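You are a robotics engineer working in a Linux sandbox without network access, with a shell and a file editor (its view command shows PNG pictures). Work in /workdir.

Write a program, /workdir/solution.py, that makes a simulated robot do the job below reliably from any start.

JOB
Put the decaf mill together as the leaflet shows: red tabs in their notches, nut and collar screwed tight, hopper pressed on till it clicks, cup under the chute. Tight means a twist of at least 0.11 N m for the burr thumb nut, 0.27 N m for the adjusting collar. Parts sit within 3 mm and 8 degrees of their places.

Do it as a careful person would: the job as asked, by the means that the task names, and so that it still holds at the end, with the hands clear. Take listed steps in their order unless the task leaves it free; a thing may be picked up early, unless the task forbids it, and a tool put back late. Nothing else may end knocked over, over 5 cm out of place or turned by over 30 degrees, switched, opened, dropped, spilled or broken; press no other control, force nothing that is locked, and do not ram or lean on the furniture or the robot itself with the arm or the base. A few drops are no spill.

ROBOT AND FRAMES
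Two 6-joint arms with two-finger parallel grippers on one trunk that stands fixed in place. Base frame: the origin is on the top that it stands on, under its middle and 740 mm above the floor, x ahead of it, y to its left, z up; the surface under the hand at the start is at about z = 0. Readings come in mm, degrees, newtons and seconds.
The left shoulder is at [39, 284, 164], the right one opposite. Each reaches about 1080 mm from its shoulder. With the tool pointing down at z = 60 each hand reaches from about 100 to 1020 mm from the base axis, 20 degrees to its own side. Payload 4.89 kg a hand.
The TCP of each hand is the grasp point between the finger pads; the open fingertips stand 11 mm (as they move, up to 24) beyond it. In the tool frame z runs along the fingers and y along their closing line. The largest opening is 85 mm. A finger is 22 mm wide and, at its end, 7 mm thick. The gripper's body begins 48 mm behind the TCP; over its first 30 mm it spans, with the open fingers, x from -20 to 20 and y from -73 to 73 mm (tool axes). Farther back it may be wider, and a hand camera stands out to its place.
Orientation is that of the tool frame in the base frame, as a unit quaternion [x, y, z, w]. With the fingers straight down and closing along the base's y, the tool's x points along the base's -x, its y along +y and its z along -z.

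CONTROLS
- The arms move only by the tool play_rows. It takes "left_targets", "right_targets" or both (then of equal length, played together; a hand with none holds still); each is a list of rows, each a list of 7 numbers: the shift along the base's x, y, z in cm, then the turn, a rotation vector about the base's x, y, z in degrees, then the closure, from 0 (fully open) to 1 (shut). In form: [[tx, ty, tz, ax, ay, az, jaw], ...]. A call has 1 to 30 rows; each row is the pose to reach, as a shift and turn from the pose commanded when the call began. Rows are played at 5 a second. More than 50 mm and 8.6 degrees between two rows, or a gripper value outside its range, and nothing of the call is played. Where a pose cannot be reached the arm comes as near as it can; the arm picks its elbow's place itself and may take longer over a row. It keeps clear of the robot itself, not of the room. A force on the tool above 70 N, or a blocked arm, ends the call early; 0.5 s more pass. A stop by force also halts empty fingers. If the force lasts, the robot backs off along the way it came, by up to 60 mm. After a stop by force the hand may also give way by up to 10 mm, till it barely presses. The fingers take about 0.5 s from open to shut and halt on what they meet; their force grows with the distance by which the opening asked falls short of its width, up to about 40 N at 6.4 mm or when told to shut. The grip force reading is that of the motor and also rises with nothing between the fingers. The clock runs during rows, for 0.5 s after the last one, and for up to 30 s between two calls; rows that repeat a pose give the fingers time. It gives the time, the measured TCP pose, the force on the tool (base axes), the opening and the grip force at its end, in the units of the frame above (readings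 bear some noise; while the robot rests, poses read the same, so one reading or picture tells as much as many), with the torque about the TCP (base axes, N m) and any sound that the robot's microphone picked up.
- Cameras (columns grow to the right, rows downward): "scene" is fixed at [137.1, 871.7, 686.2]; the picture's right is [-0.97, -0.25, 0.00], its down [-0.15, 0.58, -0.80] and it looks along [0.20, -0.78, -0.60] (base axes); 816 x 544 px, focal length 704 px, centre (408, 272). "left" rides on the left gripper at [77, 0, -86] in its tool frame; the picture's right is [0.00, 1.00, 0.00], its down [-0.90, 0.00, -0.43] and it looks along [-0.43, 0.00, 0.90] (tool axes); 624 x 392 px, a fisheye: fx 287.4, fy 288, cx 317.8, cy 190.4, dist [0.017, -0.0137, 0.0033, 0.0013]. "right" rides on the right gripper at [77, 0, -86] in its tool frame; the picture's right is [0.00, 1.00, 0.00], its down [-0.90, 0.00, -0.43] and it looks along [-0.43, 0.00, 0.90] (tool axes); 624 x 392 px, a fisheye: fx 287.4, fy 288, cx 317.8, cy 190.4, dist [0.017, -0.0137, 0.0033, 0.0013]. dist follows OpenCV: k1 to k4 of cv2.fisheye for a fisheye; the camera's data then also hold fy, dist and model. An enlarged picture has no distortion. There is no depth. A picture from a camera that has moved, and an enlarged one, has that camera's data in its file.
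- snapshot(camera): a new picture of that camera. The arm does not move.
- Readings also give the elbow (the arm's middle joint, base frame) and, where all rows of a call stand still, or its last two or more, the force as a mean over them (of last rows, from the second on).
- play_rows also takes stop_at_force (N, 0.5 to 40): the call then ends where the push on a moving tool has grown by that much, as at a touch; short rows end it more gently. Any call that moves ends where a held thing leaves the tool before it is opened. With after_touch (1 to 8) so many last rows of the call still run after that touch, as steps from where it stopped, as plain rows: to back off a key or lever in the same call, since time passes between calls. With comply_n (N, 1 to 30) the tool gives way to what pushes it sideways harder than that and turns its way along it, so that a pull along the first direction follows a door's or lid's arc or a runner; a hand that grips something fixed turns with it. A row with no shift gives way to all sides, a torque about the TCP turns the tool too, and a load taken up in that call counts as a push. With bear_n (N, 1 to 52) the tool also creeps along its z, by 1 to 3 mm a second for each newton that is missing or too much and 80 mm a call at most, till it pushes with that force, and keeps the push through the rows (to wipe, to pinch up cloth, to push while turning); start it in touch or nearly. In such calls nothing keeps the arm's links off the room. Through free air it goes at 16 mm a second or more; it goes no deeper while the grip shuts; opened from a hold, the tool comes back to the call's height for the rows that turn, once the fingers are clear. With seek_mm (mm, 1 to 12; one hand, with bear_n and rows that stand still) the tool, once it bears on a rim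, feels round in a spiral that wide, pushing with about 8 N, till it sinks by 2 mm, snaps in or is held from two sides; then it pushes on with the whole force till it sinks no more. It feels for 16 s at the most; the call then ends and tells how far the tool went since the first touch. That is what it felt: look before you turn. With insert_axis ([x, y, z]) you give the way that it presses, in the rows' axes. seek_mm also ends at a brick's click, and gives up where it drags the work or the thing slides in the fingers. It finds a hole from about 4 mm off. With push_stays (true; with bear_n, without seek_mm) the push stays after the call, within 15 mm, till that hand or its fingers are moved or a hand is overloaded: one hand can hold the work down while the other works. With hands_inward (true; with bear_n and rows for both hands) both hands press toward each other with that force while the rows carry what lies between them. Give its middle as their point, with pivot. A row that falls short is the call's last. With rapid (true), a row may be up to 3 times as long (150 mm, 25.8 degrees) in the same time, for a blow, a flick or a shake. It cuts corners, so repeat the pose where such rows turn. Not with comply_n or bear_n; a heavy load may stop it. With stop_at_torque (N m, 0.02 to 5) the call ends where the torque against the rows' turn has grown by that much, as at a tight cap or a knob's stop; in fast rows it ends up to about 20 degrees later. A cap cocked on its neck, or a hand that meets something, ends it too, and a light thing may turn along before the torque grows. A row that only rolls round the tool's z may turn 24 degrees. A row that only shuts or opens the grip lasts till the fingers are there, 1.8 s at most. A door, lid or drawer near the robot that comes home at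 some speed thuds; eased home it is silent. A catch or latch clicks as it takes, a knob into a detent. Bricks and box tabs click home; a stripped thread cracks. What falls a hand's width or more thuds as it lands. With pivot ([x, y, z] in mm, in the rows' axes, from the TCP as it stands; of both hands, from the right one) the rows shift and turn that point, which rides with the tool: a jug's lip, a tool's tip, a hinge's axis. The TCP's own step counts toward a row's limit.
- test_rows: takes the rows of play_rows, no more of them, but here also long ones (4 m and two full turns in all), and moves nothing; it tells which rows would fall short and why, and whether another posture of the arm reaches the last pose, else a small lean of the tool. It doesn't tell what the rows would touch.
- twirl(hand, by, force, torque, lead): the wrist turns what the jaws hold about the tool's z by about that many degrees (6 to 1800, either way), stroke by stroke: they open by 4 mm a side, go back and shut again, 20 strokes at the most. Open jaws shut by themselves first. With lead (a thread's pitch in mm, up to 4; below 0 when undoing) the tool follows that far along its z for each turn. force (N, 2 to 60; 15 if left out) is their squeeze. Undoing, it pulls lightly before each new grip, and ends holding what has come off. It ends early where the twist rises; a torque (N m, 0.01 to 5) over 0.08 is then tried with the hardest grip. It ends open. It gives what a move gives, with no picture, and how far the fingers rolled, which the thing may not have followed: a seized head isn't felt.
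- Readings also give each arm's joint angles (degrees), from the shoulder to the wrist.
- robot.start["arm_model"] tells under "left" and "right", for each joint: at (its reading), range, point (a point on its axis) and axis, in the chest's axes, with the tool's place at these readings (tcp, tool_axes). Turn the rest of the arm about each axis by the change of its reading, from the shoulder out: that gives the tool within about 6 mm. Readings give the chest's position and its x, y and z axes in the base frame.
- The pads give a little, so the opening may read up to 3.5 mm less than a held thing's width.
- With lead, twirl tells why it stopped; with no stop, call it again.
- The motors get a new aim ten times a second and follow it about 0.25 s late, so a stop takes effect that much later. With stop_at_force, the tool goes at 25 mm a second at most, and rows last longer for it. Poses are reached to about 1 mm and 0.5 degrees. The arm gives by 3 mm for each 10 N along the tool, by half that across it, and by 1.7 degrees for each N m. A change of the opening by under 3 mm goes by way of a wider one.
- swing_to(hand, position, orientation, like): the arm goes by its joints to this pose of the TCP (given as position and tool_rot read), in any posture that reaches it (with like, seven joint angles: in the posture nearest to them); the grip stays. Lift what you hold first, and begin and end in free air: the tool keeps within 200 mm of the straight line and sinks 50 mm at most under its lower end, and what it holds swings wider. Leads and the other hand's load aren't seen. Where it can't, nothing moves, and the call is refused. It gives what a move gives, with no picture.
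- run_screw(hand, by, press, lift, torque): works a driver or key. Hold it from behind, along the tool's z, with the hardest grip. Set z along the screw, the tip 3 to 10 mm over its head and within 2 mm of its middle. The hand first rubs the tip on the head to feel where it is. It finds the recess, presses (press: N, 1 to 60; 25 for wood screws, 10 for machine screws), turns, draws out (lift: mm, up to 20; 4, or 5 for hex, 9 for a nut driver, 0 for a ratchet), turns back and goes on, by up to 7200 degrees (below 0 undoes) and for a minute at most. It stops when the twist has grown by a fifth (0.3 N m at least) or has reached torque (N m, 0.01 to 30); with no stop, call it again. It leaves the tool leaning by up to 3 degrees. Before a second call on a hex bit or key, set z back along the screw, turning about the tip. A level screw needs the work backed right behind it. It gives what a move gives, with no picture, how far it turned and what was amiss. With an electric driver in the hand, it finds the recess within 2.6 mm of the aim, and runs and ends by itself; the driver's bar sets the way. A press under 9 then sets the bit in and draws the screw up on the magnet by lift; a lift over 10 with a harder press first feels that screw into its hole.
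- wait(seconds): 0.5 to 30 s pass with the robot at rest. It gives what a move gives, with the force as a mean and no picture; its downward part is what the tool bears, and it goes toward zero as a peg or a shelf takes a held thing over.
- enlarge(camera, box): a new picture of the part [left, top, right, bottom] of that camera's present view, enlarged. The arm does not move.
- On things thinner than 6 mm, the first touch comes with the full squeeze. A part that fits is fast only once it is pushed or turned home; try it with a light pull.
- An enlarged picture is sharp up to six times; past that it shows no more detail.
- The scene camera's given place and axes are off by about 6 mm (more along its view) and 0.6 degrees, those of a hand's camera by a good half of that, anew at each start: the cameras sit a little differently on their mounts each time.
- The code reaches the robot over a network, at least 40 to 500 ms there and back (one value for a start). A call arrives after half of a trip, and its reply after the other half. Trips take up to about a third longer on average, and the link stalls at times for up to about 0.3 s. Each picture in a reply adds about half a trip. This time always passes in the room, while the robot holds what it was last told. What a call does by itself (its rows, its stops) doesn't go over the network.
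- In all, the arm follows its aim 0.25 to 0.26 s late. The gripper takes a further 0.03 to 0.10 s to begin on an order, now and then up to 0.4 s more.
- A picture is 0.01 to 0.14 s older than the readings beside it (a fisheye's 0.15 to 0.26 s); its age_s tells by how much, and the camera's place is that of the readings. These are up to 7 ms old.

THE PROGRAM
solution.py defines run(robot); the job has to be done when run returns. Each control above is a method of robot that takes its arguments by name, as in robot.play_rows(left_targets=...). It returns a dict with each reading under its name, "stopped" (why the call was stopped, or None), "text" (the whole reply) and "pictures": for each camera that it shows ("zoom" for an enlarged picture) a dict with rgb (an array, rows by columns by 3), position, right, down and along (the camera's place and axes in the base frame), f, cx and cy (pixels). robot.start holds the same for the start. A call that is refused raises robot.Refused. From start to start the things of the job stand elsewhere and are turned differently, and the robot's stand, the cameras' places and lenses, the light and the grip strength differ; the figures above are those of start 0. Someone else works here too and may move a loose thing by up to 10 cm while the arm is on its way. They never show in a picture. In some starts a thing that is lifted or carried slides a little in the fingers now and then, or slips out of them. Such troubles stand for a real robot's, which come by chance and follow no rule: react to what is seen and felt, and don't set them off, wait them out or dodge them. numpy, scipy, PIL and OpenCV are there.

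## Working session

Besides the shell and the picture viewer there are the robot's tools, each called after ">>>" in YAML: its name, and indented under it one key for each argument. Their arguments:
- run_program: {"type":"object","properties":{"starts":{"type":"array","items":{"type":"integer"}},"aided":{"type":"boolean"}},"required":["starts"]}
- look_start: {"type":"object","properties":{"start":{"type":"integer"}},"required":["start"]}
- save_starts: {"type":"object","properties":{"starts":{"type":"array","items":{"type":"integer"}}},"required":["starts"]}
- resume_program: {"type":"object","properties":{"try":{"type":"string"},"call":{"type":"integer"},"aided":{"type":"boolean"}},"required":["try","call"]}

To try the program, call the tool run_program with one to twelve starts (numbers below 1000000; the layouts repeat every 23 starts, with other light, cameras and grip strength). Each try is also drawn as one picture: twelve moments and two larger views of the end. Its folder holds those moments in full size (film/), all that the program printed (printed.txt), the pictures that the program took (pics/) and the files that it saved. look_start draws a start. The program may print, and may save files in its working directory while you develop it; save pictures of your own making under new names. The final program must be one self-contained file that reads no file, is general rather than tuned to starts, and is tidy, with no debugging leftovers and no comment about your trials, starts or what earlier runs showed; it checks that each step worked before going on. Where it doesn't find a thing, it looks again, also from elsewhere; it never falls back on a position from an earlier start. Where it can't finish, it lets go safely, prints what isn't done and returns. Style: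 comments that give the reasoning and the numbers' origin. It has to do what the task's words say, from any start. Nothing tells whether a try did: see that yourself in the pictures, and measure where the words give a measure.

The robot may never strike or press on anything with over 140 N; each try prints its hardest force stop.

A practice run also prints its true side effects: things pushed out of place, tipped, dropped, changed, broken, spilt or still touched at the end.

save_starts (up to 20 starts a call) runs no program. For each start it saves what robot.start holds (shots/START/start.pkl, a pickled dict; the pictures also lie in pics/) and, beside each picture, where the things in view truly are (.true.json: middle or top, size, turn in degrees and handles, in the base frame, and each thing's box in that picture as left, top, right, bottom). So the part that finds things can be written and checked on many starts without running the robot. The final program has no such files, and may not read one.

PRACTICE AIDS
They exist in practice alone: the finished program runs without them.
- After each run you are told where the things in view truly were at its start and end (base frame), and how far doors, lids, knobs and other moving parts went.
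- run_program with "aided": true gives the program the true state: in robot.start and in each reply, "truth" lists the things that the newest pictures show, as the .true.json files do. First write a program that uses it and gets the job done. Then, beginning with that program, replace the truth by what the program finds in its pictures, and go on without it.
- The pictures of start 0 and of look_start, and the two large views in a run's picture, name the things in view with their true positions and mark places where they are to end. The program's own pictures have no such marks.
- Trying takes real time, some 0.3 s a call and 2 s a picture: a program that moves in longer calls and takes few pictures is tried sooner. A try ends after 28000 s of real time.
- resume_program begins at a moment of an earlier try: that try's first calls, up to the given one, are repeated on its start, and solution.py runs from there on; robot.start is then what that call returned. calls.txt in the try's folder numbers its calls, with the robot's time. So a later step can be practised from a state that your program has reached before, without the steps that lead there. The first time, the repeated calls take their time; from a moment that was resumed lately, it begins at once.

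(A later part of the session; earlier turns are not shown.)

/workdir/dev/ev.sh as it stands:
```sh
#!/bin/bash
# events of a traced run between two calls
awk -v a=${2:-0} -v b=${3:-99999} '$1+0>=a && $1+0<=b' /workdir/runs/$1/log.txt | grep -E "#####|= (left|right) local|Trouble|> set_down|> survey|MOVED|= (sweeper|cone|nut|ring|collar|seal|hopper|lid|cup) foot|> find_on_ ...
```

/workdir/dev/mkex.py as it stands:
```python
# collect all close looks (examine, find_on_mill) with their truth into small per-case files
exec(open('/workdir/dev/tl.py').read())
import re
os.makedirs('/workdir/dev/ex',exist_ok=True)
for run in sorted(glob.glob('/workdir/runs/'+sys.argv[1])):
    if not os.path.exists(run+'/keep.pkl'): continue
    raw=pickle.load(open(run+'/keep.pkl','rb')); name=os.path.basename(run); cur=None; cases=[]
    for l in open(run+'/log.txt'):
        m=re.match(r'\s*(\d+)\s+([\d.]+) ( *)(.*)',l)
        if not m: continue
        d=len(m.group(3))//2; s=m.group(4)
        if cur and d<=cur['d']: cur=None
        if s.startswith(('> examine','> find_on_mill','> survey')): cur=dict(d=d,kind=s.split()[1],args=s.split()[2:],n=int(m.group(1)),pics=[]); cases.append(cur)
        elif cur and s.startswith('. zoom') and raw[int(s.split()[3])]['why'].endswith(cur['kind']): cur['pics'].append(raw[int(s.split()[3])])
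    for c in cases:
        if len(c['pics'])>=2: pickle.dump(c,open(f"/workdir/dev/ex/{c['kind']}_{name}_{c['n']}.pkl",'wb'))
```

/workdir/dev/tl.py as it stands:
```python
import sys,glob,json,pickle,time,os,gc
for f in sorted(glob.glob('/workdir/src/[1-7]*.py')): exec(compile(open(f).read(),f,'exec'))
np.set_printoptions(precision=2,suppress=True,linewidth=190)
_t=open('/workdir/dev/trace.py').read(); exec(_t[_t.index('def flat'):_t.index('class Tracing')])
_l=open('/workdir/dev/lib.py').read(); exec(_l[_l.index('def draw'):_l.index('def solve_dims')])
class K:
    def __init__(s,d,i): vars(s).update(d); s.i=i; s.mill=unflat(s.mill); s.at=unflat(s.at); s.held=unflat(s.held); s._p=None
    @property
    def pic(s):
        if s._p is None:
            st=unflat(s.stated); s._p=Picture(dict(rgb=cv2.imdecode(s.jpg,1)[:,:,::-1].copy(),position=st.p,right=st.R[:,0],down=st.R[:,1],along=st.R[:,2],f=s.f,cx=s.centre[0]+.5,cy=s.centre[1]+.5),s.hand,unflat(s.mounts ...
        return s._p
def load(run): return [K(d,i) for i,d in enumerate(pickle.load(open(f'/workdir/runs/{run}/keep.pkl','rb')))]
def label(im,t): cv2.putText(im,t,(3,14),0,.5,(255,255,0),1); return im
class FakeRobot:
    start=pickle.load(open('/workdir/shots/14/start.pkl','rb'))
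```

```bash
cd /workdir; python3 dev/mkex.py '031*'; dev/ev.sh 031_start98 1178 99999 150 | grep -v "> survey\|> find_on\|not where" | head -40; echo; n=$(grep "DROP sweeper" runs/031_start104/log.txt | awk '{print $1}'); dev/ev.sh 031_start104 $n $((n+260)) 125 | grep -v "> survey\|> find_on" | head -50
```

```text
1178 3455.0 = nut foot [ 275.3 -149.8 16.6] tilt 88.3 err [ 0.2 -0.2 -0.2] truetilt 89 age 0 sup 0.39 
1178 3455.0 ##### lies nut ([282.0, -152.0, 17.0], 89) seen tilt 88
1178 3455.0 = right local [-15.3 6.1 18.2] lean 52 merit -1.2 
1184 3469.3 = nut foot [ 275.4 -149.6 16.3] tilt 88.3 err [ 0.3 -0. -0.4] truetilt 89 age 0 sup 0.45 
1184 3469.3 = right local [-13. 5.2 20.9] lean 42 merit 4.0 
1190 3488.5 = nut foot [ 275.2 -150. 16.8] tilt 88.6 err [ 0.1 -0.4 -0. ] truetilt 89 age 0 sup 0.59 
1197 3498.4 > set_down
1203 3516.8 ##### lies nut ([434.0, -244.0, 7.0], 0) seen tilt 0
1203 3516.8 = right local [ 0. 0. 27.5] lean 0 merit 1.0 
1210 3526.6 = nut foot [ 434.3 -243.2 0. ] tilt 0.0 err [0.3 0.8 0.3] truetilt 0 age 0 sup 0.38 
1210 3526.6 = right local [ 0. 0. 27.5] lean 0 merit 6.0 
1216 3540.0 = nut foot [ 434.4 -243.2 0. ] tilt 0.0 err [0.4 0.8 0.3] truetilt 0 age 0 sup 0.69 
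1226 3560.2 !! Trouble it slipped out of the fingers
1253 3609.8 chances [([372.6, 64.9, 1.6])]
1259 3651.5 = nut foot [371. 66.9 14. ] tilt 177.1 err [ 0.3 -0.4 -0.3] truetilt 180 age 0 sup 0.51 
1259 3651.5 ##### lies nut ([371.0, 67.0, 7.0], 180) seen tilt 177
1259 3651.5 = left local [ -7.3 -5. -13.3] lean 155 merit -2.9 
1265 3666.3 = nut foot [371.1 67.1 14.5] tilt 177.1 err [ 0.2 -0.3 0.2] truetilt 180 age 0 sup 0.52 
1265 3666.3 = left local [ 10. 2.7 -12.6] lean 150 merit 4.7 
1272 3685.7 = nut foot [371.1 67. 14.4] tilt 177.7 err [ 0.3 -0.2 0.2] truetilt 180 age 0 sup 0.58 
1279 3696.2 > set_down
1285 3715.0 ##### lies nut ([330.0, 176.0, 17.0], 89) seen tilt 90
1285 3715.0 = left local [ 5.9 17.6 15. ] lean 63 merit -6.6 
1292 3729.3 = nut foot [332.8 183.2 16.8] tilt 87.6 err [0.5 0.2 0.1] truetilt 89 age 0 sup 0.45 
1292 3729.3 = left local [ 5.8 17.2 15.7] lean 61 merit -0.3 
1298 3742.2 = nut foot [332.7 183.2 17. ] tilt 88.3 err [0.4 0.3 0.2] truetilt 89 age 0 sup 0.68 
1305 3752.2 > set_down
1311 3769.9 ##### lies nut ([435.0, -241.0, 7.0], 0) seen tilt 0
1311 3769.9 = right local [ 0. 0. 27.5] lean 0 merit -0.7 
1318 3785.0 = nut foot [ 434.4 -240.7 0. ] tilt 0.0 err [-0.6 0.3 0.3] truetilt 0 age 0 sup 0.45 
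1318 3785.0 = right local [ 0. 0. 27.5] lean 0 merit 4.3 
1325 3806.8 = nut foot [ 434.6 -240.7 0. ] tilt 0.0 err [-0.4 0.3 0.3] truetilt 0 age 0 sup 0.69 
1335 3824.8 !! Trouble it slipped out of the fingers
1346 3845.7 = nut foot [270.3 -6.2 134.6] tilt 104.1 err [-13.4 -77.1 125.9] truetilt 180 age 0 sup 0.38 
1375 3911.6 chances [([278.6, 72.9, 9.6])]
1381 3952.8 = nut foot [277.3 73.2 14.2] tilt 178.2 err [ 0. 0.3 -0.1] truetilt 180 age 0 sup 0.54 
1381 3952.8 ##### lies nut ([277.0, 73.0, 7.0], 180) seen tilt 178
1381 3952.8 = left local [ -7.4 -5.9 -13. ] lean 153 merit -4.3 
1387 3965.3 = nut foot [277.2 73.4 14.4] tilt 178.0 err [-0. 0.2 0.1] truetilt 180 age 0 sup 0.53 
1387 3965.3 = left local [ -7.1 -5.5 -13.3] lean 154 merit 0.6 

 128 271.7 ##### DROP sweeper tilt 36 at [ 392. -135.1 0. ]
 131 275.6 > set_down
 153 303.9 chances [([ 404. , -162. , 13.7])]
 159 343.7 !! Trouble the grounds sweeper is not where it was
 165 357.9 = sweeper foot [ 403.9 -162.2 13.5] tilt 178.7 err [-0.1 -0.1 -0.4] truetilt 180 age 0 sup 0.40 
 165 357.9 ##### lies sweeper ([404.0, -162.0, 7.0], 180) seen tilt 179
 165 357.9 = right local [ -4.4 -4.9 -11.2] lean 153 merit -15.1 
 171 373.5 = sweeper foot [ 404. -162. 13.6] tilt 179.4 err [-0. 0. -0.3] truetilt 180 age 0 sup 0.41 
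 171 373.5 = right local [ 5.4 -3.9 -11.2] lean 152 merit -9.7 
 178 395.1 = sweeper foot [ 404.2 -162. 13.9] tilt 178.7 err [ 0. -0.1 0. ] truetilt 180 age 0 sup 0.61 
 184 403.5 > set_down
 190 420.1 ##### lies sweeper ([468.0, -120.0, 7.0], 180) seen tilt 90
 190 420.1 = right local [ 4.5 -10.7 10. ] lean 54 merit -0.3 
 204 461.6 = sweeper foot [ 468.1 -119.7 13.3] tilt 172.0 err [ 0.1 -0.6 -0.4] truetilt 180 age 0 sup 0.39 
 204 461.6 = right local [ -3.7 -5.7 -11.1] lean 152 merit -6.7 
 210 482.4 = sweeper foot [ 468.2 -119.6 13.4] tilt 176.2 err [ 0.3 -0.1 -0.4] truetilt 180 age 0 sup 0.51 
 217 491.6 > set_down
 223 509.3 ##### lies sweeper ([471.0, -160.0, 7.0], 180) seen tilt 90
 223 509.3 = right local [-2.3 9.7 11.9] lean 44 merit -1.2 
 237 549.8 = sweeper foot [ 470.7 -160.3 13.3] tilt 175.9 err [-0.1 0.1 -0.5] truetilt 180 age 0 sup 0.40 
 237 549.8 = right local [ -7.9 0.5 -10.5] lean 147 merit -6.7 
 243 567.5 = sweeper foot [ 470.6 -160.2 13.5] tilt 178.7 err [-0.2 -0.2 -0.4] truetilt 180 age 0 sup 0.59 
 252 578.0 > set_down
 258 596.5 ##### lies sweeper ([470.0, -146.0, 7.0], 180) seen tilt 90
 258 596.5 = right local [-1.1 -9.9 11.9] lean 44 merit -2.4 
 265 609.7 !! Trouble the grounds sweeper is not where it was
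 283 631.8 chances [([ 470.8, -146. , 14.9])]
 289 671.6 = sweeper foot [ 470.3 -145.7 13.3] tilt 179.0 err [ 0.3 0.4 -0.6] truetilt 180 age 0 sup 0.42 
 289 671.6 ##### lies sweeper ([470.0, -146.0, 7.0], 180) seen tilt 179
 289 671.6 = right local [ 1.2 8.2 -10.2] lean 145 merit -12.8 
 295 687.3 = sweeper foot [ 470.2 -145.7 13.2] tilt 178.8 err [ 0.2 0.5 -0.7] truetilt 180 age 0 sup 0.42 
 295 687.3 = right local [ 1.6 6.1 -11.3] lean 154 merit -13.2 
 301 704.3 = sweeper foot [ 470.2 -145.7 13.2] tilt 178.7 err [ 0.2 0.5 -0.6] truetilt 180 age 0 sup 0.61 
 311 715.6 > set_down
 318 734.3 ##### lies sweeper ([483.0, -163.0, 7.0], 180) seen tilt 90
 318 734.3 = right local [-5.5 10.2 10. ] lean 54 merit -3.0 
 325 747.0 !! Trouble the grounds sweeper is not where it was
 343 767.4 chances [([ 482.8, -162. , 14.9])]
 349 807.2 = sweeper foot [ 482.7 -162.8 13.3] tilt 179.3 err [-0.2 0.3 -0.5] truetilt 180 age 0 sup 0.41 
 349 807.2 ##### lies sweeper ([483.0, -163.0, 7.0], 180) seen tilt 179
 349 807.2 = left local [ -8.2 1.6 -10.1] lean 145 merit -13.8 
 356 827.7 = sweeper foot [ 482.6 -162.9 14.8] tilt 178.3 err [-0.2 0.3 1. ] truetilt 180 age 0 sup 0.41 
 356 827.7 = left local [ -8. 1.4 -10.3] lean 146 merit -8.8 
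 363 850.0 = sweeper foot [ 482.6 -162.9 14.4] tilt 178.3 err [-0.2 0.2 0.6] truetilt 180 age 0 sup 0.56 
 371 859.9 > set_down
 377 878.3 ##### lies sweeper ([494.0, -136.0, 7.0], 180) seen tilt 90
 377 878.3 = left local [-12.9 -6.3 1.6] lean 90 merit -14.7 
 387 900.7 = sweeper foot [ 493.7 -135.6 14.3] tilt 178.5 err [-0.1 0.4 0.5] truetilt 180 age 0 sup 0.52 
 387 900.7 = left local [ -3. -7.8 -10.1] lean 144 merit -10.6 
```

```bash
cd /workdir; ls; wc -l src/*; cat dev/build.sh
```

```text
__pycache__
dev
pics
runs
shots
solution.py
src
src_v1
start0
view
    10 src/0_header.py
    99 src/1_basics.py
   104 src/2a_shape.py
   101 src/2b_parts.py
   195 src/3_vision.py
   101 src/3b_search.py
   137 src/4_kinematics.py
   309 src/5_rig.py
   465 src/6_scene.py
   504 src/7_job.py
  2025 total
#!/bin/bash
cd /workdir; python3 - "$@" <<'P'
import glob,sys
fs=sorted(glob.glob('src/[0-7]*.py'))+sys.argv[1:]; t=[open(f).read().strip('\n') for f in fs]
open('solution.py','w').write(t[0]+'\n\n'+'\n\n\n'.join(t[1:]).replace('\n\n\n\n','\n\n\n')+'\n')
P
python3 -m py_compile solution.py
```

```bash
cd /workdir; cat src/5_rig.py src/6_scene.py
```

```text
class Rig:
    """The robot's controls, in poses of the base frame, with paths kept clear of the room."""

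    ROOMY = 14  # mm kept from everything on the way; long moves end up to 3 mm off
    SHY = 18  # and so much more from the big links, or the robot's own guard stops the arm short

    def __init__(self, robot):
        self.robot, self.now = robot, robot.start
        self.jaw = {hand: float(np.clip(1 - self.gap(hand) / 85, 0, 1)) for hand in HANDS}
        self.held = dict.fromkeys(HANDS)  # a part's name and its pose in the tool frame
        self.room = {}  # name: list of Blocks
        self.floor = 0.0  # the wrist and hand stay above this height
        self.mounts = {hand: Pose() for hand in HANDS}  # true camera, seen from the stated one
        self.lens = {hand: robot.start["pictures"][hand] for hand in HANDS}
        self.camera = {hand: self.tool(hand).inverse() @ camera_pose(self.lens[hand]) for hand in HANDS}
        self.random = np.random.default_rng(0)
        self.at_rest = True
        self.latched = False  # by ear: the hopper snaps as its catch takes, and pops as it lets go

    # --- readings

    def tool(self, hand):
        return Pose(self.now[hand + "_position"], Rotation.from_quat(self.now[hand + "_tool_rot"]).as_matrix())

    def joints(self, hand):
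        return np.delete(np.array(self.now[hand + "_joint angles"], float), 2)  # the third is a dummy

    def gap(self, hand):
        return float(self.now[hand + "_finger_gap"])

    def force(self, hand):
        return np.array(self.now[hand + "_force"], float)

    def call(self, control, **arguments):
        """Work a control; gives the reason for a stop, or None."""
        try:
            self.now = getattr(self.robot, control)(**arguments)
        except self.robot.Refused as refusal:
            raise Trouble(f"{control} was refused: {refusal}") from refusal
        self.at_rest = control == "wait"
        for sound in re.findall("snap|pop", str(self.now.get("heard"))):
            self.latched = sound == "snap"
        if "left the tool" in (self.now["stopped"] or ""):
            raise Trouble("it slipped out of the fingers")
        return self.now["stopped"]

    # --- pictures

    def aiming(self, hand, point, R, distance, up=0.0, right=0.0):
        """The tool pose that has `point` on the camera's axis, or so many degrees off it."""
        return Pose(point - R @ self.camera[hand](distance * (turn(up * X + right * Y) @ Z)), R)

    def rest(self):
        """A picture is 0.2 s older than its readings, and after a move the arm still settles."""
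        if not self.at_rest:
            self.call("wait", seconds=0.5)

    def enlarge(self, hand, box):
        self.rest()
        box = np.clip(np.round(box), 0, [624, 392, 624, 392]).astype(int).tolist()
        data = self.robot.enlarge(camera=hand, box=box)["pictures"]["zoom"]
        # The camera's place and the TCP's are read with biases of their own, up to a millimetre
        # apart, so all goes by the TCP's. The camera's axes, though, come with more digits.
        tool = Pose(self.tool(hand).p, camera_pose(data).R @ self.camera[hand].R.T)
        return Picture({**data, "position": tool(self.camera[hand].p)}, hand, self.mounts, tool, self.gap(hand))

    def photo(self, hand, point, radius):
        """An enlarged picture of the ball of this radius round a point."""
        q = (self.tool(hand) @ self.camera[hand] @ self.mounts[hand]).inverse()(point)
        lens = self.lens[hand]
        off_axis = np.arctan2(np.hypot(q[0], q[1]), q[2])  # the fisheye is equidistant to 1 %
        middle = np.array([lens["cx"], lens["cy"]]) + lens["f"] * off_axis * unit(q[:2])
        half = np.clip(lens["f"] * np.arctan(radius / norm(q)), 48, 150)  # 48: no more detail below
        middle = np.clip(middle, half, np.array([624, 392]) - half)
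        return self.enlarge(hand, np.concatenate([middle - half, middle + half]))

    # --- moves

    def rows(self, hand, start, poses):
        return {hand + "_targets": [[*((pose.p - start.p) / 10).tolist(), *turn_of(pose.R @ start.R.T).tolist(), self.jaw[hand]]
                                    for pose in poses]}

    def allows(self, hand, poses):
        """Whether the robot's own guard would let the tool through these poses."""
        return "every row is in reach" in self.robot.test_rows(**self.rows(hand, self.tool(hand), poses))["text"]

    def play(self, hand, poses, **options):
        """Run through tool poses; gives the reason for a stop, or None."""
        poses = [self.tool(hand), *poses]
        for first in range(1, len(poses), 30):
            if self.call("play_rows", **self.rows(hand, poses[first - 1], poses[first:first + 30]), **options):
                break
        return self.now["stopped"]

    def line(self, hand, goal, step=20.0, degrees=6.0, **options):
        """Go straight to a pose, `step` mm or `degrees` a row (rows are 0.2 s)."""
        start = self.tool(hand)
        count = int(np.ceil(max(norm(goal.p - start.p) / step, norm(turn_of(goal.R @ start.R.T)) / degrees, 1)))
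        return self.play(hand, [start.toward(goal, k / count) for k in range(1, count + 1)], **options)

    def glide(self, hand, goal, step=20.0, **options):
        """A line through what should be free air."""
        stopped = self.line(hand, goal, step, **options)
        if stopped or norm(self.tool(hand).p - goal.p) > 6:
            raise Trouble(f"the {hand} hand was held up on its way ({stopped or 'out of reach'})")

    def settle(self, hand, goal):
        """Each move ends up to a millimetre off, so correct by the readings, ever more gently."""
        for attempt in range(5):
            tool = self.tool(hand)
            off = (goal.p - tool.p) @ goal.R
            if norm(off * [1, 1, 0.5]) < 0.55 + 0.15 * attempt and norm(turn_of(goal.R @ tool.R.T)) < 0.6:
                return
            self.glide(hand, tool.toward(goal, 0.5 if attempt else 0.9), step=4)

    def grip(self, hand, opening):
        self.jaw[hand] = float(np.clip(1 - opening / 85, 0, 1))
        self.play(hand, [self.tool(hand)])

    def bear(self, hand, force, poses, **options):
        """Bear straight down through these poses, and then take the load off again."""
        self.play(hand, poses, bear_n=force, insert_axis=[0, 0, -1], **options)
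        # The arm has given way: by 3 mm for 10 N along the tool, and by half that across it.
        tool = self.tool(hand)
        self.play(hand, [tool.shifted(tool.R @ (self.force(hand) @ tool.R * [0.15, 0.15, 0.3]))])

    def open_wide(self, hand):
        if self.gap(hand) < 80 and not self.held[hand]:
            self.rise(hand)
            self.grip(hand, 85)

    # --- paths

    def fence(self, ahead):
        """Keep the arms short of a wall ahead, and on the right within 250 mm of the arm's base."""
        self.room["walls"] = [Block(Pose(), (ahead, -3000, -100), (3000, 3000, 3000)),
                              Block(Pose(), (-3000, -3000, -100), (3000, -670, 3000))]

    def carried(self, hand):
        """Balls, in the tool frame, that fill the hand and what it holds."""
        balls = hand_balls(self.gap(hand))
        return np.vstack([balls, part_balls(*self.held[hand])]) if self.held[hand] else balls

    def clearance(self, hand, joints, carried=None, ignore=(), partner=True, floor=None):
        """For rows of joint angles, the least distance (mm) to the room, the robot and itself."""
        carried = self.carried(hand) if carried is None else carried
        centres, radii, link = arm_balls(hand, joints, carried)
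        least = self._apart(centres, radii, link >= 3, centres, radii + self.SHY, link <= 1)
        least = np.minimum(least, self._apart(centres, radii, link == 4, centres, radii, link == 2))
        balls, size, of = arm_balls(other(hand), self.joints(other(hand)), self.carried(other(hand)))
        counted = (of >= 0) if partner else np.arange(len(of)) < 4  # its first four cannot make way
        least = np.minimum(least, self._apart(centres, radii + self.SHY / 2 * (link <= 2), link >= 0,
                                              balls, size + self.SHY * (of <= 2), counted))
        floor = self.floor if floor is None else floor
        floors = np.where(radii > 8, max(floor, BOARD_BOX[1][2]), floor)  # only the fingertips go lower than a board
        least = np.minimum(least, (centres[:, :, 2] - radii - floors)[:, link > 1].min(axis=1))
        moving, size = centres[:, link > 0], radii[link > 0]
        for block in MAST + FEET + [b for name, blocks in self.room.items() if name not in ignore for b in blocks]:
            least = np.minimum(least, (block.distance(moving) - size).min(axis=1))
        # Rows can only steer the arm while its wrist is well ahead of the base's axis.
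        side, _, _, palm = links(joints)[:4]
        return np.minimum(least, np.sum((palm - BASE) * np.cross(side, Z), axis=1) - 70)

    @staticmethod
    def _apart(a, size_a, of_a, b, size_b, of_b):
        a, b = a[:, of_a], b[:, of_b]
        squares = (a * a).sum(-1)[:, :, None] + (b * b).sum(-1)[:, None] - 2 * a @ b.transpose(0, 2, 1)
        return (np.sqrt(np.maximum(squares, 0)) - size_a[of_a][:, None] - size_b[of_b]).min(axis=(1, 2))

    def rate(self, hand, tools, **conditions):
        """The clearance of each tool pose; far below zero for those out of reach."""
        found = [joints_for(hand, tool) for tool in tools]
        reached = [k for k, q in enumerate(found) if q is not None]
        least = np.full(len(tools), -999.0)
        for first in range(0, len(reached), 200):
            batch = reached[first:first + 200]
            least[batch] = self.clearance(hand, np.array([found[k] for k in batch]), **conditions)
        return least

    def effort(self, hand, tools):
        """How far the joints have to turn, in all, to each of these reachable poses."""
        return np.abs([joints_for(hand, tool) for tool in tools] - self.joints(hand)) @ [1, 1, 1, 0.5, 0.5, 0.4]

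    def find_path(self, hand, goal):
        """Joint waypoints to `goal`: direct, else over the top, else by two growing trees."""
        start = self.joints(hand)
        near_ends = np.minimum(self.clearance(hand, np.array([start, goal])), self.ROOMY) - 1

        def free(a, b):
            way = np.linspace(a, b, int(np.abs(b - a) @ [1, 1, 0.8, 0.4, 0.4, 0.15] / 1.2) + 2)
            # Near an end that is itself tight, ask for no more room than that end has.
            needed = [room + 0.7 * np.abs(way - end)[:, :5].max(axis=1) for room, end in zip(near_ends, (start, goal))]
            return bool(np.all(self.clearance(hand, way) >= np.minimum(np.minimum(*needed), self.ROOMY - 1)))

        def raised(joints, height):
            tool = tool_at(hand, joints)
            high = joints_for(hand, tool.shifted(Z * max(height - tool.p[2], 0)))
            return joints if high is None else high

        def shortened(path):
            short = [path[0]]
            while len(path) > 1:
                path = path[next(k for k in range(len(path) - 1, 0, -1) if k == 1 or free(path[0], path[k])):]
                short.append(path[0])
            return short

        for height in (0, 150, 240, 330, 420):
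            path = [start, raised(start, height), raised(goal, height), goal]
            if all(free(a, b) for a, b in zip(path, path[1:])):
                return shortened(path)
        trees = [[[start]], [[goal]]]  # each entry is a whole path from its root
        low = np.maximum(np.minimum(start, goal) - [50, 50, 50, 70, 25, 40], LOWEST)
        high = np.minimum(np.maximum(start, goal) + [50, 30, 30, 50, 25, 40], HIGHEST)
        for k in range(700):
            target = self.random.uniform(low, high)
            branch = min(trees[k % 2], key=lambda path: norm(path[-1] - target))
            target = branch[-1] + (target - branch[-1]) * min(1, self.random.uniform(10, 60) / norm(target - branch[-1]))
            if free(branch[-1], target):
                trees[k % 2].append(branch + [target])
                facing = min(trees[1 - k % 2], key=lambda path: norm(path[-1] - target))
                if free(facing[-1], target):
                    path = branch + [target] + facing[::-1]
                    return shortened(path[::-1] if k % 2 else path)
        raise NoWay(f"no clear path for the {hand} arm")

    def follow(self, hand, path, speed):
        """Play joint waypoints as rows of at most `speed` mm, easing in and out of each leg."""
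        poses, true_start = [], self.tool(hand)
        for a, b in zip(path, path[1:]):
            fine = [tool_at(hand, q) for q in np.linspace(a, b, 25)]
            effort = np.cumsum([0] + [max(norm(v.p - u.p) / speed, norm(turn_of(v.R @ u.R.T)) / 7.5,
                                          np.abs(b - a)[:4].max() / 24 / 7.0, 1e-6) for u, v in zip(fine, fine[1:])])
            count = int(np.ceil(effort[-1])) + 1
            strides = np.array([0.5] + [1] * (count - 2) + [0.5])
            shares = np.interp(np.cumsum(strides) / strides.sum() * effort[-1], effort, np.linspace(0, 1, 25))
            poses += [tool_at(hand, a + share * (b - a)) for share in shares]
        slip = true_start.p - tool_at(hand, path[0]).p  # the joints read to 0.1 degree only
        stopped = self.play(hand, [pose.shifted(slip) for pose in poses])
        if stopped or norm(self.tool(hand).p - poses[-1].p) > 12:
            raise Trouble(f"the {hand} arm did not get where it was sent ({stopped})")

    def make_way(self, hand, tools):
        """Park the other arm, by the smallest move, where it leaves these tool poses free."""
        idle = other(hand)
        wanted = [q for q in (joints_for(hand, tool) for tool in tools) if q is not None]
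        centres, radii, _ = arm_balls(hand, np.array(wanted), self.carried(hand))
        centres, radii = centres.reshape(1, -1, 3), np.tile(radii, len(wanted))

        def room_left(joints):
            balls, size, link = arm_balls(idle, joints, self.carried(idle))
            return self._apart(balls, size, link >= 0, centres, radii, radii > 0)

        present = self.joints(idle)
        enough = min(65, 0.9 * min(np.hypot(*(centres[0] - BASE * MIRROR[idle])[:, :2].T) - radii - 64))
        if room_left(present)[0] >= enough:
            return
        # Postures with the tool pointing down: an easy one, a drawn-in one and two upright ones.
        parks = np.array([(pan, lean, bend, lean + bend, 90, np.clip(present[5], -90, 90))
                          for pan in range(-150, 151, 15) for lean, bend in ((-15, 95), (-35, 105), (-25, 60), (-5, 25))],
                         float)
        parks = parks[self.clearance(idle, parks) > 30]
        left = np.array([room_left(park)[0] for park in parks])
        cost = np.abs(parks - present) @ [1, 0.5, 0.5, 0, 0, 0] + 20 * np.maximum(enough - left, 0)
        cost += 300 * (parks[:, 0] < -80)  # there the shoulder swings out beyond what has been looked at
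        for park in parks[np.argsort(cost)[:3]]:
< truncated lines 266-549 >
...ivals = list(self.at.items()) + [match for match in possible if match[0] == name]
            taken = any(norm((pose(PARTS[name].middle) - place(PARTS[rival].middle))[:2])
                        < 0.7 * (PARTS[name].shape.radius + PARTS[rival].shape.radius) for rival, place in rivals)
            if score > 0.42 and not taken:
                possible.append((name, pose))
                if name not in self.at:
                    self.note(name, pose)
        return possible

    # --- close looks

    def viewpoints(self, hand, points, distances, pitches, ignore, off_axis=()):
        """Tool poses that the arm can take to see the points, each with the share in plain view."""
        rig = self.rig
        views = [rig.aiming(hand, points.mean(axis=0), upright(yaw) @ turn(pitch * Y), distance, *off_axis)
                 for yaw in range(0, 360, 20) for pitch in pitches for distance in distances]
        views = list(itertools.compress(views, rig.rate(hand, views, partner=False) > rig.ROOMY + 2))
        if not views:
            raise Trouble(f"the {hand} camera cannot get a view")
        blocks = [block for name, some in rig.room.items() if name not in ignore for block in some] + MAST + FEET
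        eyes = np.array([view(rig.camera[hand].p) for view in views])[:, None]
        hidden = [hidden_by([(-block.half, block.half)], block.local(points + 0 * eyes), block.local(eyes))
                  for block in blocks]
        return views, 1 - np.any(hidden, axis=0).mean(axis=1)

    def pictures_of(self, hand, points, radius, ignore, pitches=(0, -18)):
        """One close picture after the other, each from a new side."""
        rig, middle, rays = self.rig, points.mean(axis=0), []
        rig.open_wide(hand)
        views, plain = self.viewpoints(hand, points, (180, 215, 250, 300), pitches, ignore)
        eyes = np.array([view(rig.camera[hand].p) for view in views]) - middle
        while True:
            novelty = [min([45] + [angle(eye, ray) for ray in rays]) / 45 for eye in eyes]
            best = np.argmax(3 * plain + 2 * np.array(novelty) - np.linalg.norm(eyes, axis=1) / 150
                             - rig.effort(hand, views) / 250)
            rig.travel(hand, views[best])
            rays.append(eyes[best])
            yield rig.photo(hand, middle, radius)

    def calibrate(self, hand):
        """Find a camera's true mount: the one with which views of the seat agree. They are taken
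        from all sides, from near and far, and with the seat in the middle or far off to a side."""
        rig, shape, fits = self.rig, mill_shape(), []
        point = self.mill(148 * Z)
        rig.open_wide(hand)
        for roll, pitch, distance, *off_axis in ((0, 25, 340), (0, 0, 150), (100, 5, 270, 12, 30), (100, 0, 190),
                                                 (0, -20, 190), (-100, 0, 190), (-100, 5, 270, 12, -30)):
            views = self.viewpoints(hand, point[None], (distance, distance + 50), (pitch,), ("stack",), off_axis)[0]
            rig.travel(hand, min(views, key=lambda view: abs(joints_for(hand, view)[5] - roll) + view.p[2] / 2))
            picture = rig.photo(hand, point, 42)
            # A picture alone puts the seat somewhere within the errors of the mount, most of all in depth.
            across, ray = grid((0, 0, 0), 15, 1.2) @ picture.eye.R.T, unit(point - picture.eye.p)
            fits.append(max((fit([picture], shape, best_places([picture], shape, [self.mill], across + depth * ray, 1)[0][1],
                                 [5, 5, 5, 0.01, 0.01, 2], (1.5, 1, 0.6)) for depth in range(-18, 19, 6)),
                            key=lambda found: found.merit))
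        matches, pose = [found.matches[0].settled(found.pose) for found in fits if found.support > 0.4], self.mill
        if len(matches) < 5:
            raise Trouble(f"the {hand} camera does not see the mill where it was")
        for _ in range(4):
            pose = improve(matches, pose, self.mill, [10, 10, 0.3, 0.01, 0.01, 2], 0.2, with_mount=True)
        found = fit([match.picture for match in matches], shape, pose, [2, 2, 1, 0.01, 0.01, 3], (1, 0.6))
        if found.support < 0.4:
            rig.mounts[hand] = Pose()
            raise Trouble(f"the {hand} camera's views of the mill do not agree")
        self.note_mill(found.pose)
        self.calibrated.add(hand)

    def covers(self, pose):
        """What may hide a loose part at this pose: the mill, if the part is on it."""
        on_mill = pose.p[2] > 100 or norm((pose.p - self.place_of("cup").p)[:2]) < 45
        return [(mill_shape(self.fitted), self.mill)] if on_mill else []

    def accept(self, name, found):
        """Take a fit of a loose part as its place, if it can be there and the pictures bear out its
        edges and colour."""
        part, pose = PARTS[name], found.pose
        likeness = self.likeness([match.picture for match in found.matches], name, pose(part.skin))
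        shaded = norm((pose.p - self.mill.p)[:2]) < 20  # within the mill's seat, colours mislead
        sunk = min(block.distance(pose(part.shape.hull)).min() for block in self.slabs() + [Block(self.mill, *BODY)]) < -5
        if found.support < 1.2 * part.shape.clear or sunk or likeness < 0.08 and not shaded:
            self.forget(name)
            raise Trouble(f"the {part.title} is not where it was")
        if name == "seal" and pose.axis[2] < 0:  # it is the same both ways up
            pose = pose.turned(turn(180 * pose.R[:, 0]), pose(part.middle))
        if angle(pose.axis, Z) < 3.5:  # nothing here rests at so small a slant: it stands flat
            pose = pose.turned(swing(pose.axis, Z), pose(part.middle))
            level = min((0, BOARD_BOX[1][2], PLATE[1][2]), key=lambda z: abs(z - pose.p[2]))
            pose = pose.shifted(Z * (level - pose.p[2]) * (abs(level - pose.p[2]) < 3))
        self.note(name, pose)

    def rough_poses(self, pictures, name, guess):
        """The best matches of a part near a guess, which may be the wrong way up and some 20 mm off."""
        part = PARTS[name]
        low = guess.p[2] - part.shape.resting(guess.axis).p[2]
        local = grid(guess(part.middle) * [1, 1, 0], 8 + part.shape.span / 3, 1.8)
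        places = np.vstack([local + z * Z for z in ((0, 7) if low < 11 else (low - 4, low, low + 4))])
        found = best_places(pictures, part.shape, map(part.shape.resting, EVERY_WAY), places, 1.2, 5, 7)
        return [guess] + [pose for _, pose in found]

    def best_fit(self, pictures, name, poses):
        """The best close fit from these poses. A part's widest band looks the same both ways up, so
        the best one is also tried turned over about that."""
        part = PARTS[name]
        found = max((pin_down(pictures, part.shape, pose, self.covers(pose)) for pose in poses), key=lambda match: match.merit)
        flipped = found.pose.turned(turn(180 * found.pose.R[:, 0]), found.pose(part.waist))
        return max(found, pin_down(pictures, part.shape, flipped, self.covers(flipped)), key=lambda match: match.merit)

    def examine(self, hand, name):
        """Two close pictures of a loose part give its place and its attitude; the ring may take
        more, till a tab shows. Gives the pictures."""
        part, guess = PARTS[name], self.at[name]
        # If it lies the other way round than it seems to, it reaches out on the other side of its waist.
        field = part.shape.span + 16 + norm(part.waist - part.middle) * (angle(guess.axis, Z) > STANDING)
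        source = self.pictures_of(hand, guess(part.skin + Z), field, (name, "stack"), (-18,) if name == "ring" else (0, -18))
        pictures = [next(source)]
        for _ in range(3):  # a chance likeness does not last from other sides, and a true one grows
            pictures.append(next(source))
            found = self.best_fit(pictures, name, self.rough_poses(pictures, name, guess))
            if not 0.9 < found.support / part.shape.clear < 1.4:
                break
        self.accept(name, found)
        while name == "ring" and angle(self.at[name].axis, Z) < STANDING:
            turned = with_tabs_seen(pictures, self.at[name])
            if turned:
                self.note(name, turned)
                break
            if len(pictures) == 5:
                raise Trouble("the ring's red tabs do not show")
            pictures.append(next(source))
        return pictures

    def confirm(self, hand, name, pictures):
        """A last picture from just over the part: it must still be there, and is measured better."""
        part, pose = PARTS[name], self.at[name]
        picture = self.rig.photo(hand, pose(part.middle), part.shape.span + 8)
        found = fit([picture], part.shape, pose, [1, 1, 1, 2, 2, 0.01], (1.5, 1, 0.6), self.covers(pose))
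        if found.support >= part.shape.clear:
            found = fit(pictures + [picture], part.shape, pose, [2, 2, 2, 4, 4, 0.01], (1.2, 0.6), self.covers(pose))
        self.accept(name, found)

    def look_at_mill(self, hand):
        """Measure the mill again with the camera of the hand that is to work on it, as the two
        arms' readings differ by a millimetre. The wide picture gives its turn."""
        rig, seat = self.rig, mill_shape(self.fitted)
        pictures = [rig.photo(hand, self.mill(145 * Z), 45), rig.photo(hand, self.mill((35, 0, 50)), 130)]
        covers = [(PARTS[rig.held[hand][0]].shape, rig.tool(hand) @ rig.held[hand][1])]
        # Its many circles match in several places a millimetre or two apart, so try more than one.
        rough = [self.mill] + [pose for _, pose in best_places(pictures[:1], seat, [self.mill], grid((0, 0, 0), 9, 0.7), 0.6, 3, 1.3)]
        found = max((fit(pictures[:1], seat, pose, [1, 1, 0.1, 0.01, 0.01, 0.01], (1, 0.6), covers) for pose in rough),
                    key=lambda match: match.support)
        if found.support < 0.3:
            raise Trouble("the mill is not where it was")
        turns = [fit(pictures[1:], OUTLINE, found.pose @ turned, [0.01] * 5 + [3], (3, 1.5, 0.8), covers)
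                 for turned in spun((0, -3, 3, -7, 7))]
        best = max(turns, key=lambda match: match.support)
        self.note_mill(best.pose if best.support > 0.25 else found.pose)

    def look_at_holder(self, hand):
        """Measure the cup's place by the plate's edges round it, looking past the cup in the hand."""
        rig, place = self.rig, self.place_of("cup")
        points = place([(x, y, 2) for x in (0, 23, 46) for y in (-54, 0, 54)])
        views, plain = self.viewpoints(hand, points, (210, 250, 300), range(-30, 31, 15), (), (20,))
        heights = np.array([view.p[2] for view in views])
        tilts = np.array([angle((view @ rig.held[hand][1]).axis, Z) for view in views])
        rig.travel(hand, views[np.argmax(6 * plain - heights / 150 - tilts / 30 - rig.effort(hand, views) / 300)])
        picture = rig.photo(hand, place(10 * X), 80)
        covers = [(mill_shape(self.fitted), self.mill), (PARTS["cup"].shape, picture.tool @ rig.held[hand][1])]
        rough = best_places([picture], APRON, [place @ turned for turned in spun(range(-4, 5))], grid((0, 0, 0), 8, 1), 1)[0][1]
        found = fit([picture], APRON, rough, [2, 2, 0.1, 0.01, 0.01, 1], (1.6, 1, 0.7), covers)
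        if found.support < 0.3:
            raise Trouble("the mill is not where it was")
        self.note_mill(found.pose @ Pose(-HOLDER * X))

    def inspect(self, hand, name):
        """Look from aside at a part that has been let go of: does it sit in its place?

        Its height has been felt already; this shows that the fingers left it there. The mill may
        have been nudged meanwhile, so the part is judged against the mill in the same picture."""
        part, place = PARTS[name], self.place_of(name)
        picture = next(self.pictures_of(hand, place(part.skin + Z * part.middle), part.shape.span + 16, ("stack", name), (-12,)))
        stack, mill = mill_shape(self.fitted, outline=name == "cup"), self.mill
        if name != "cup":
            mill = best_places([picture], mill_shape(self.fitted + [name]), [mill], grid((0, 0, 0), 4, 0.8), 0.7)[0][1]
        nudged = mill @ self.mill.inverse() @ place
        found = fit([picture], part.shape, nudged, [0.7, 0.7, 1, 2, 2, 0.01], covers=[(stack, mill)])
        off = min(norm(found.pose.p - pose.p) for pose in (place, nudged))
        return found.support > 0.9 * part.shape.clear and off < 2.6 and angle(found.pose.axis, Z) < 6

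    def find_on_mill(self, name):
        """Look for a part on top of the mill, or for the cup on its plate; gives the poses that it may have."""
        part, place = PARTS[name], self.place_of(name)
        hand = HANDS[int(place.p[1] < 0)]
        source = self.pictures_of(hand, place(circle(30, 15, 10)), part.shape.span + 45, ("stack", name))
        pictures = [next(source), next(source)]
        heights = np.arange(part.seat, part.entry + 6, 4)
        centred = np.vstack([grid(place.p * [1, 1, 0] + z * Z, 12, 2) for z in heights])
        astray = np.vstack([grid(place.p * [1, 1, 0] + z * Z, 48, 3) for z in np.arange(min(125, part.seat), part.entry, 6)])
        rough = []

        def bonus(R, spots):
            return self.likeness(pictures, name, spots[:, None] + part.skin @ R.T)

        for axes, places in ((directions((0, 10, 20, 30), 11), centred), (directions(range(0, 181, 20), 20), astray)):
            for _, pose in best_places(pictures, part.shape, map(part.shape.resting, axes), places, 2, 3, 10, bonus):
                level = pose.p[2] - part.shape.resting(pose.axis).p[2]
                rough += [pose, sharpened(pictures, part, pose, level + np.arange(-4, 5, 2), bonus)[1]]
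        found = self.best_fit(pictures, name, rough)
        return [found.pose] if found.support > part.shape.clear else []


def with_tabs_seen(pictures, ring):
    """The ring's pose, turned so that its red tabs lie on its y axis; None if no picture shows one."""
    radius, height, width = TAB
    best = (0, 0)
    for picture in pictures:
        points = ring(circle(radius, height, 360))
        facing = np.sum(unit(picture.eye.p - points) * (circle(1, 0, 360) @ ring.R.T), axis=1)
        # Wood is warm too, but only on a tab does red stand far above green: by 0.4 to 0.8 here.
        red = np.max(np.log(picture.colours([points, points - 1.5 * ring.axis]) + 25) @ [1, -1.6, 0.6], axis=0)
        red = np.clip((red - np.median(red) - 0.12) / 0.12, 0, 1) * (facing > 0.12) * picture.shows(points)
        share = np.mean([np.roll(red, k) for k in range(-(width // 2), width // 2 + 1)], axis=0)
        middle = share.argmax()
        near = wrap(np.arange(360) - middle)
        if share[middle] > 0.7:  # of those that show a tab, the most frontal picture is the truest
            best = max(best, (facing[middle], middle + np.average(near, weights=red * (np.abs(near) < width))))
    return ring @ Pose(R=turn(wrap(best[1] - 90, 180) * Z)) if best[0] else None
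```

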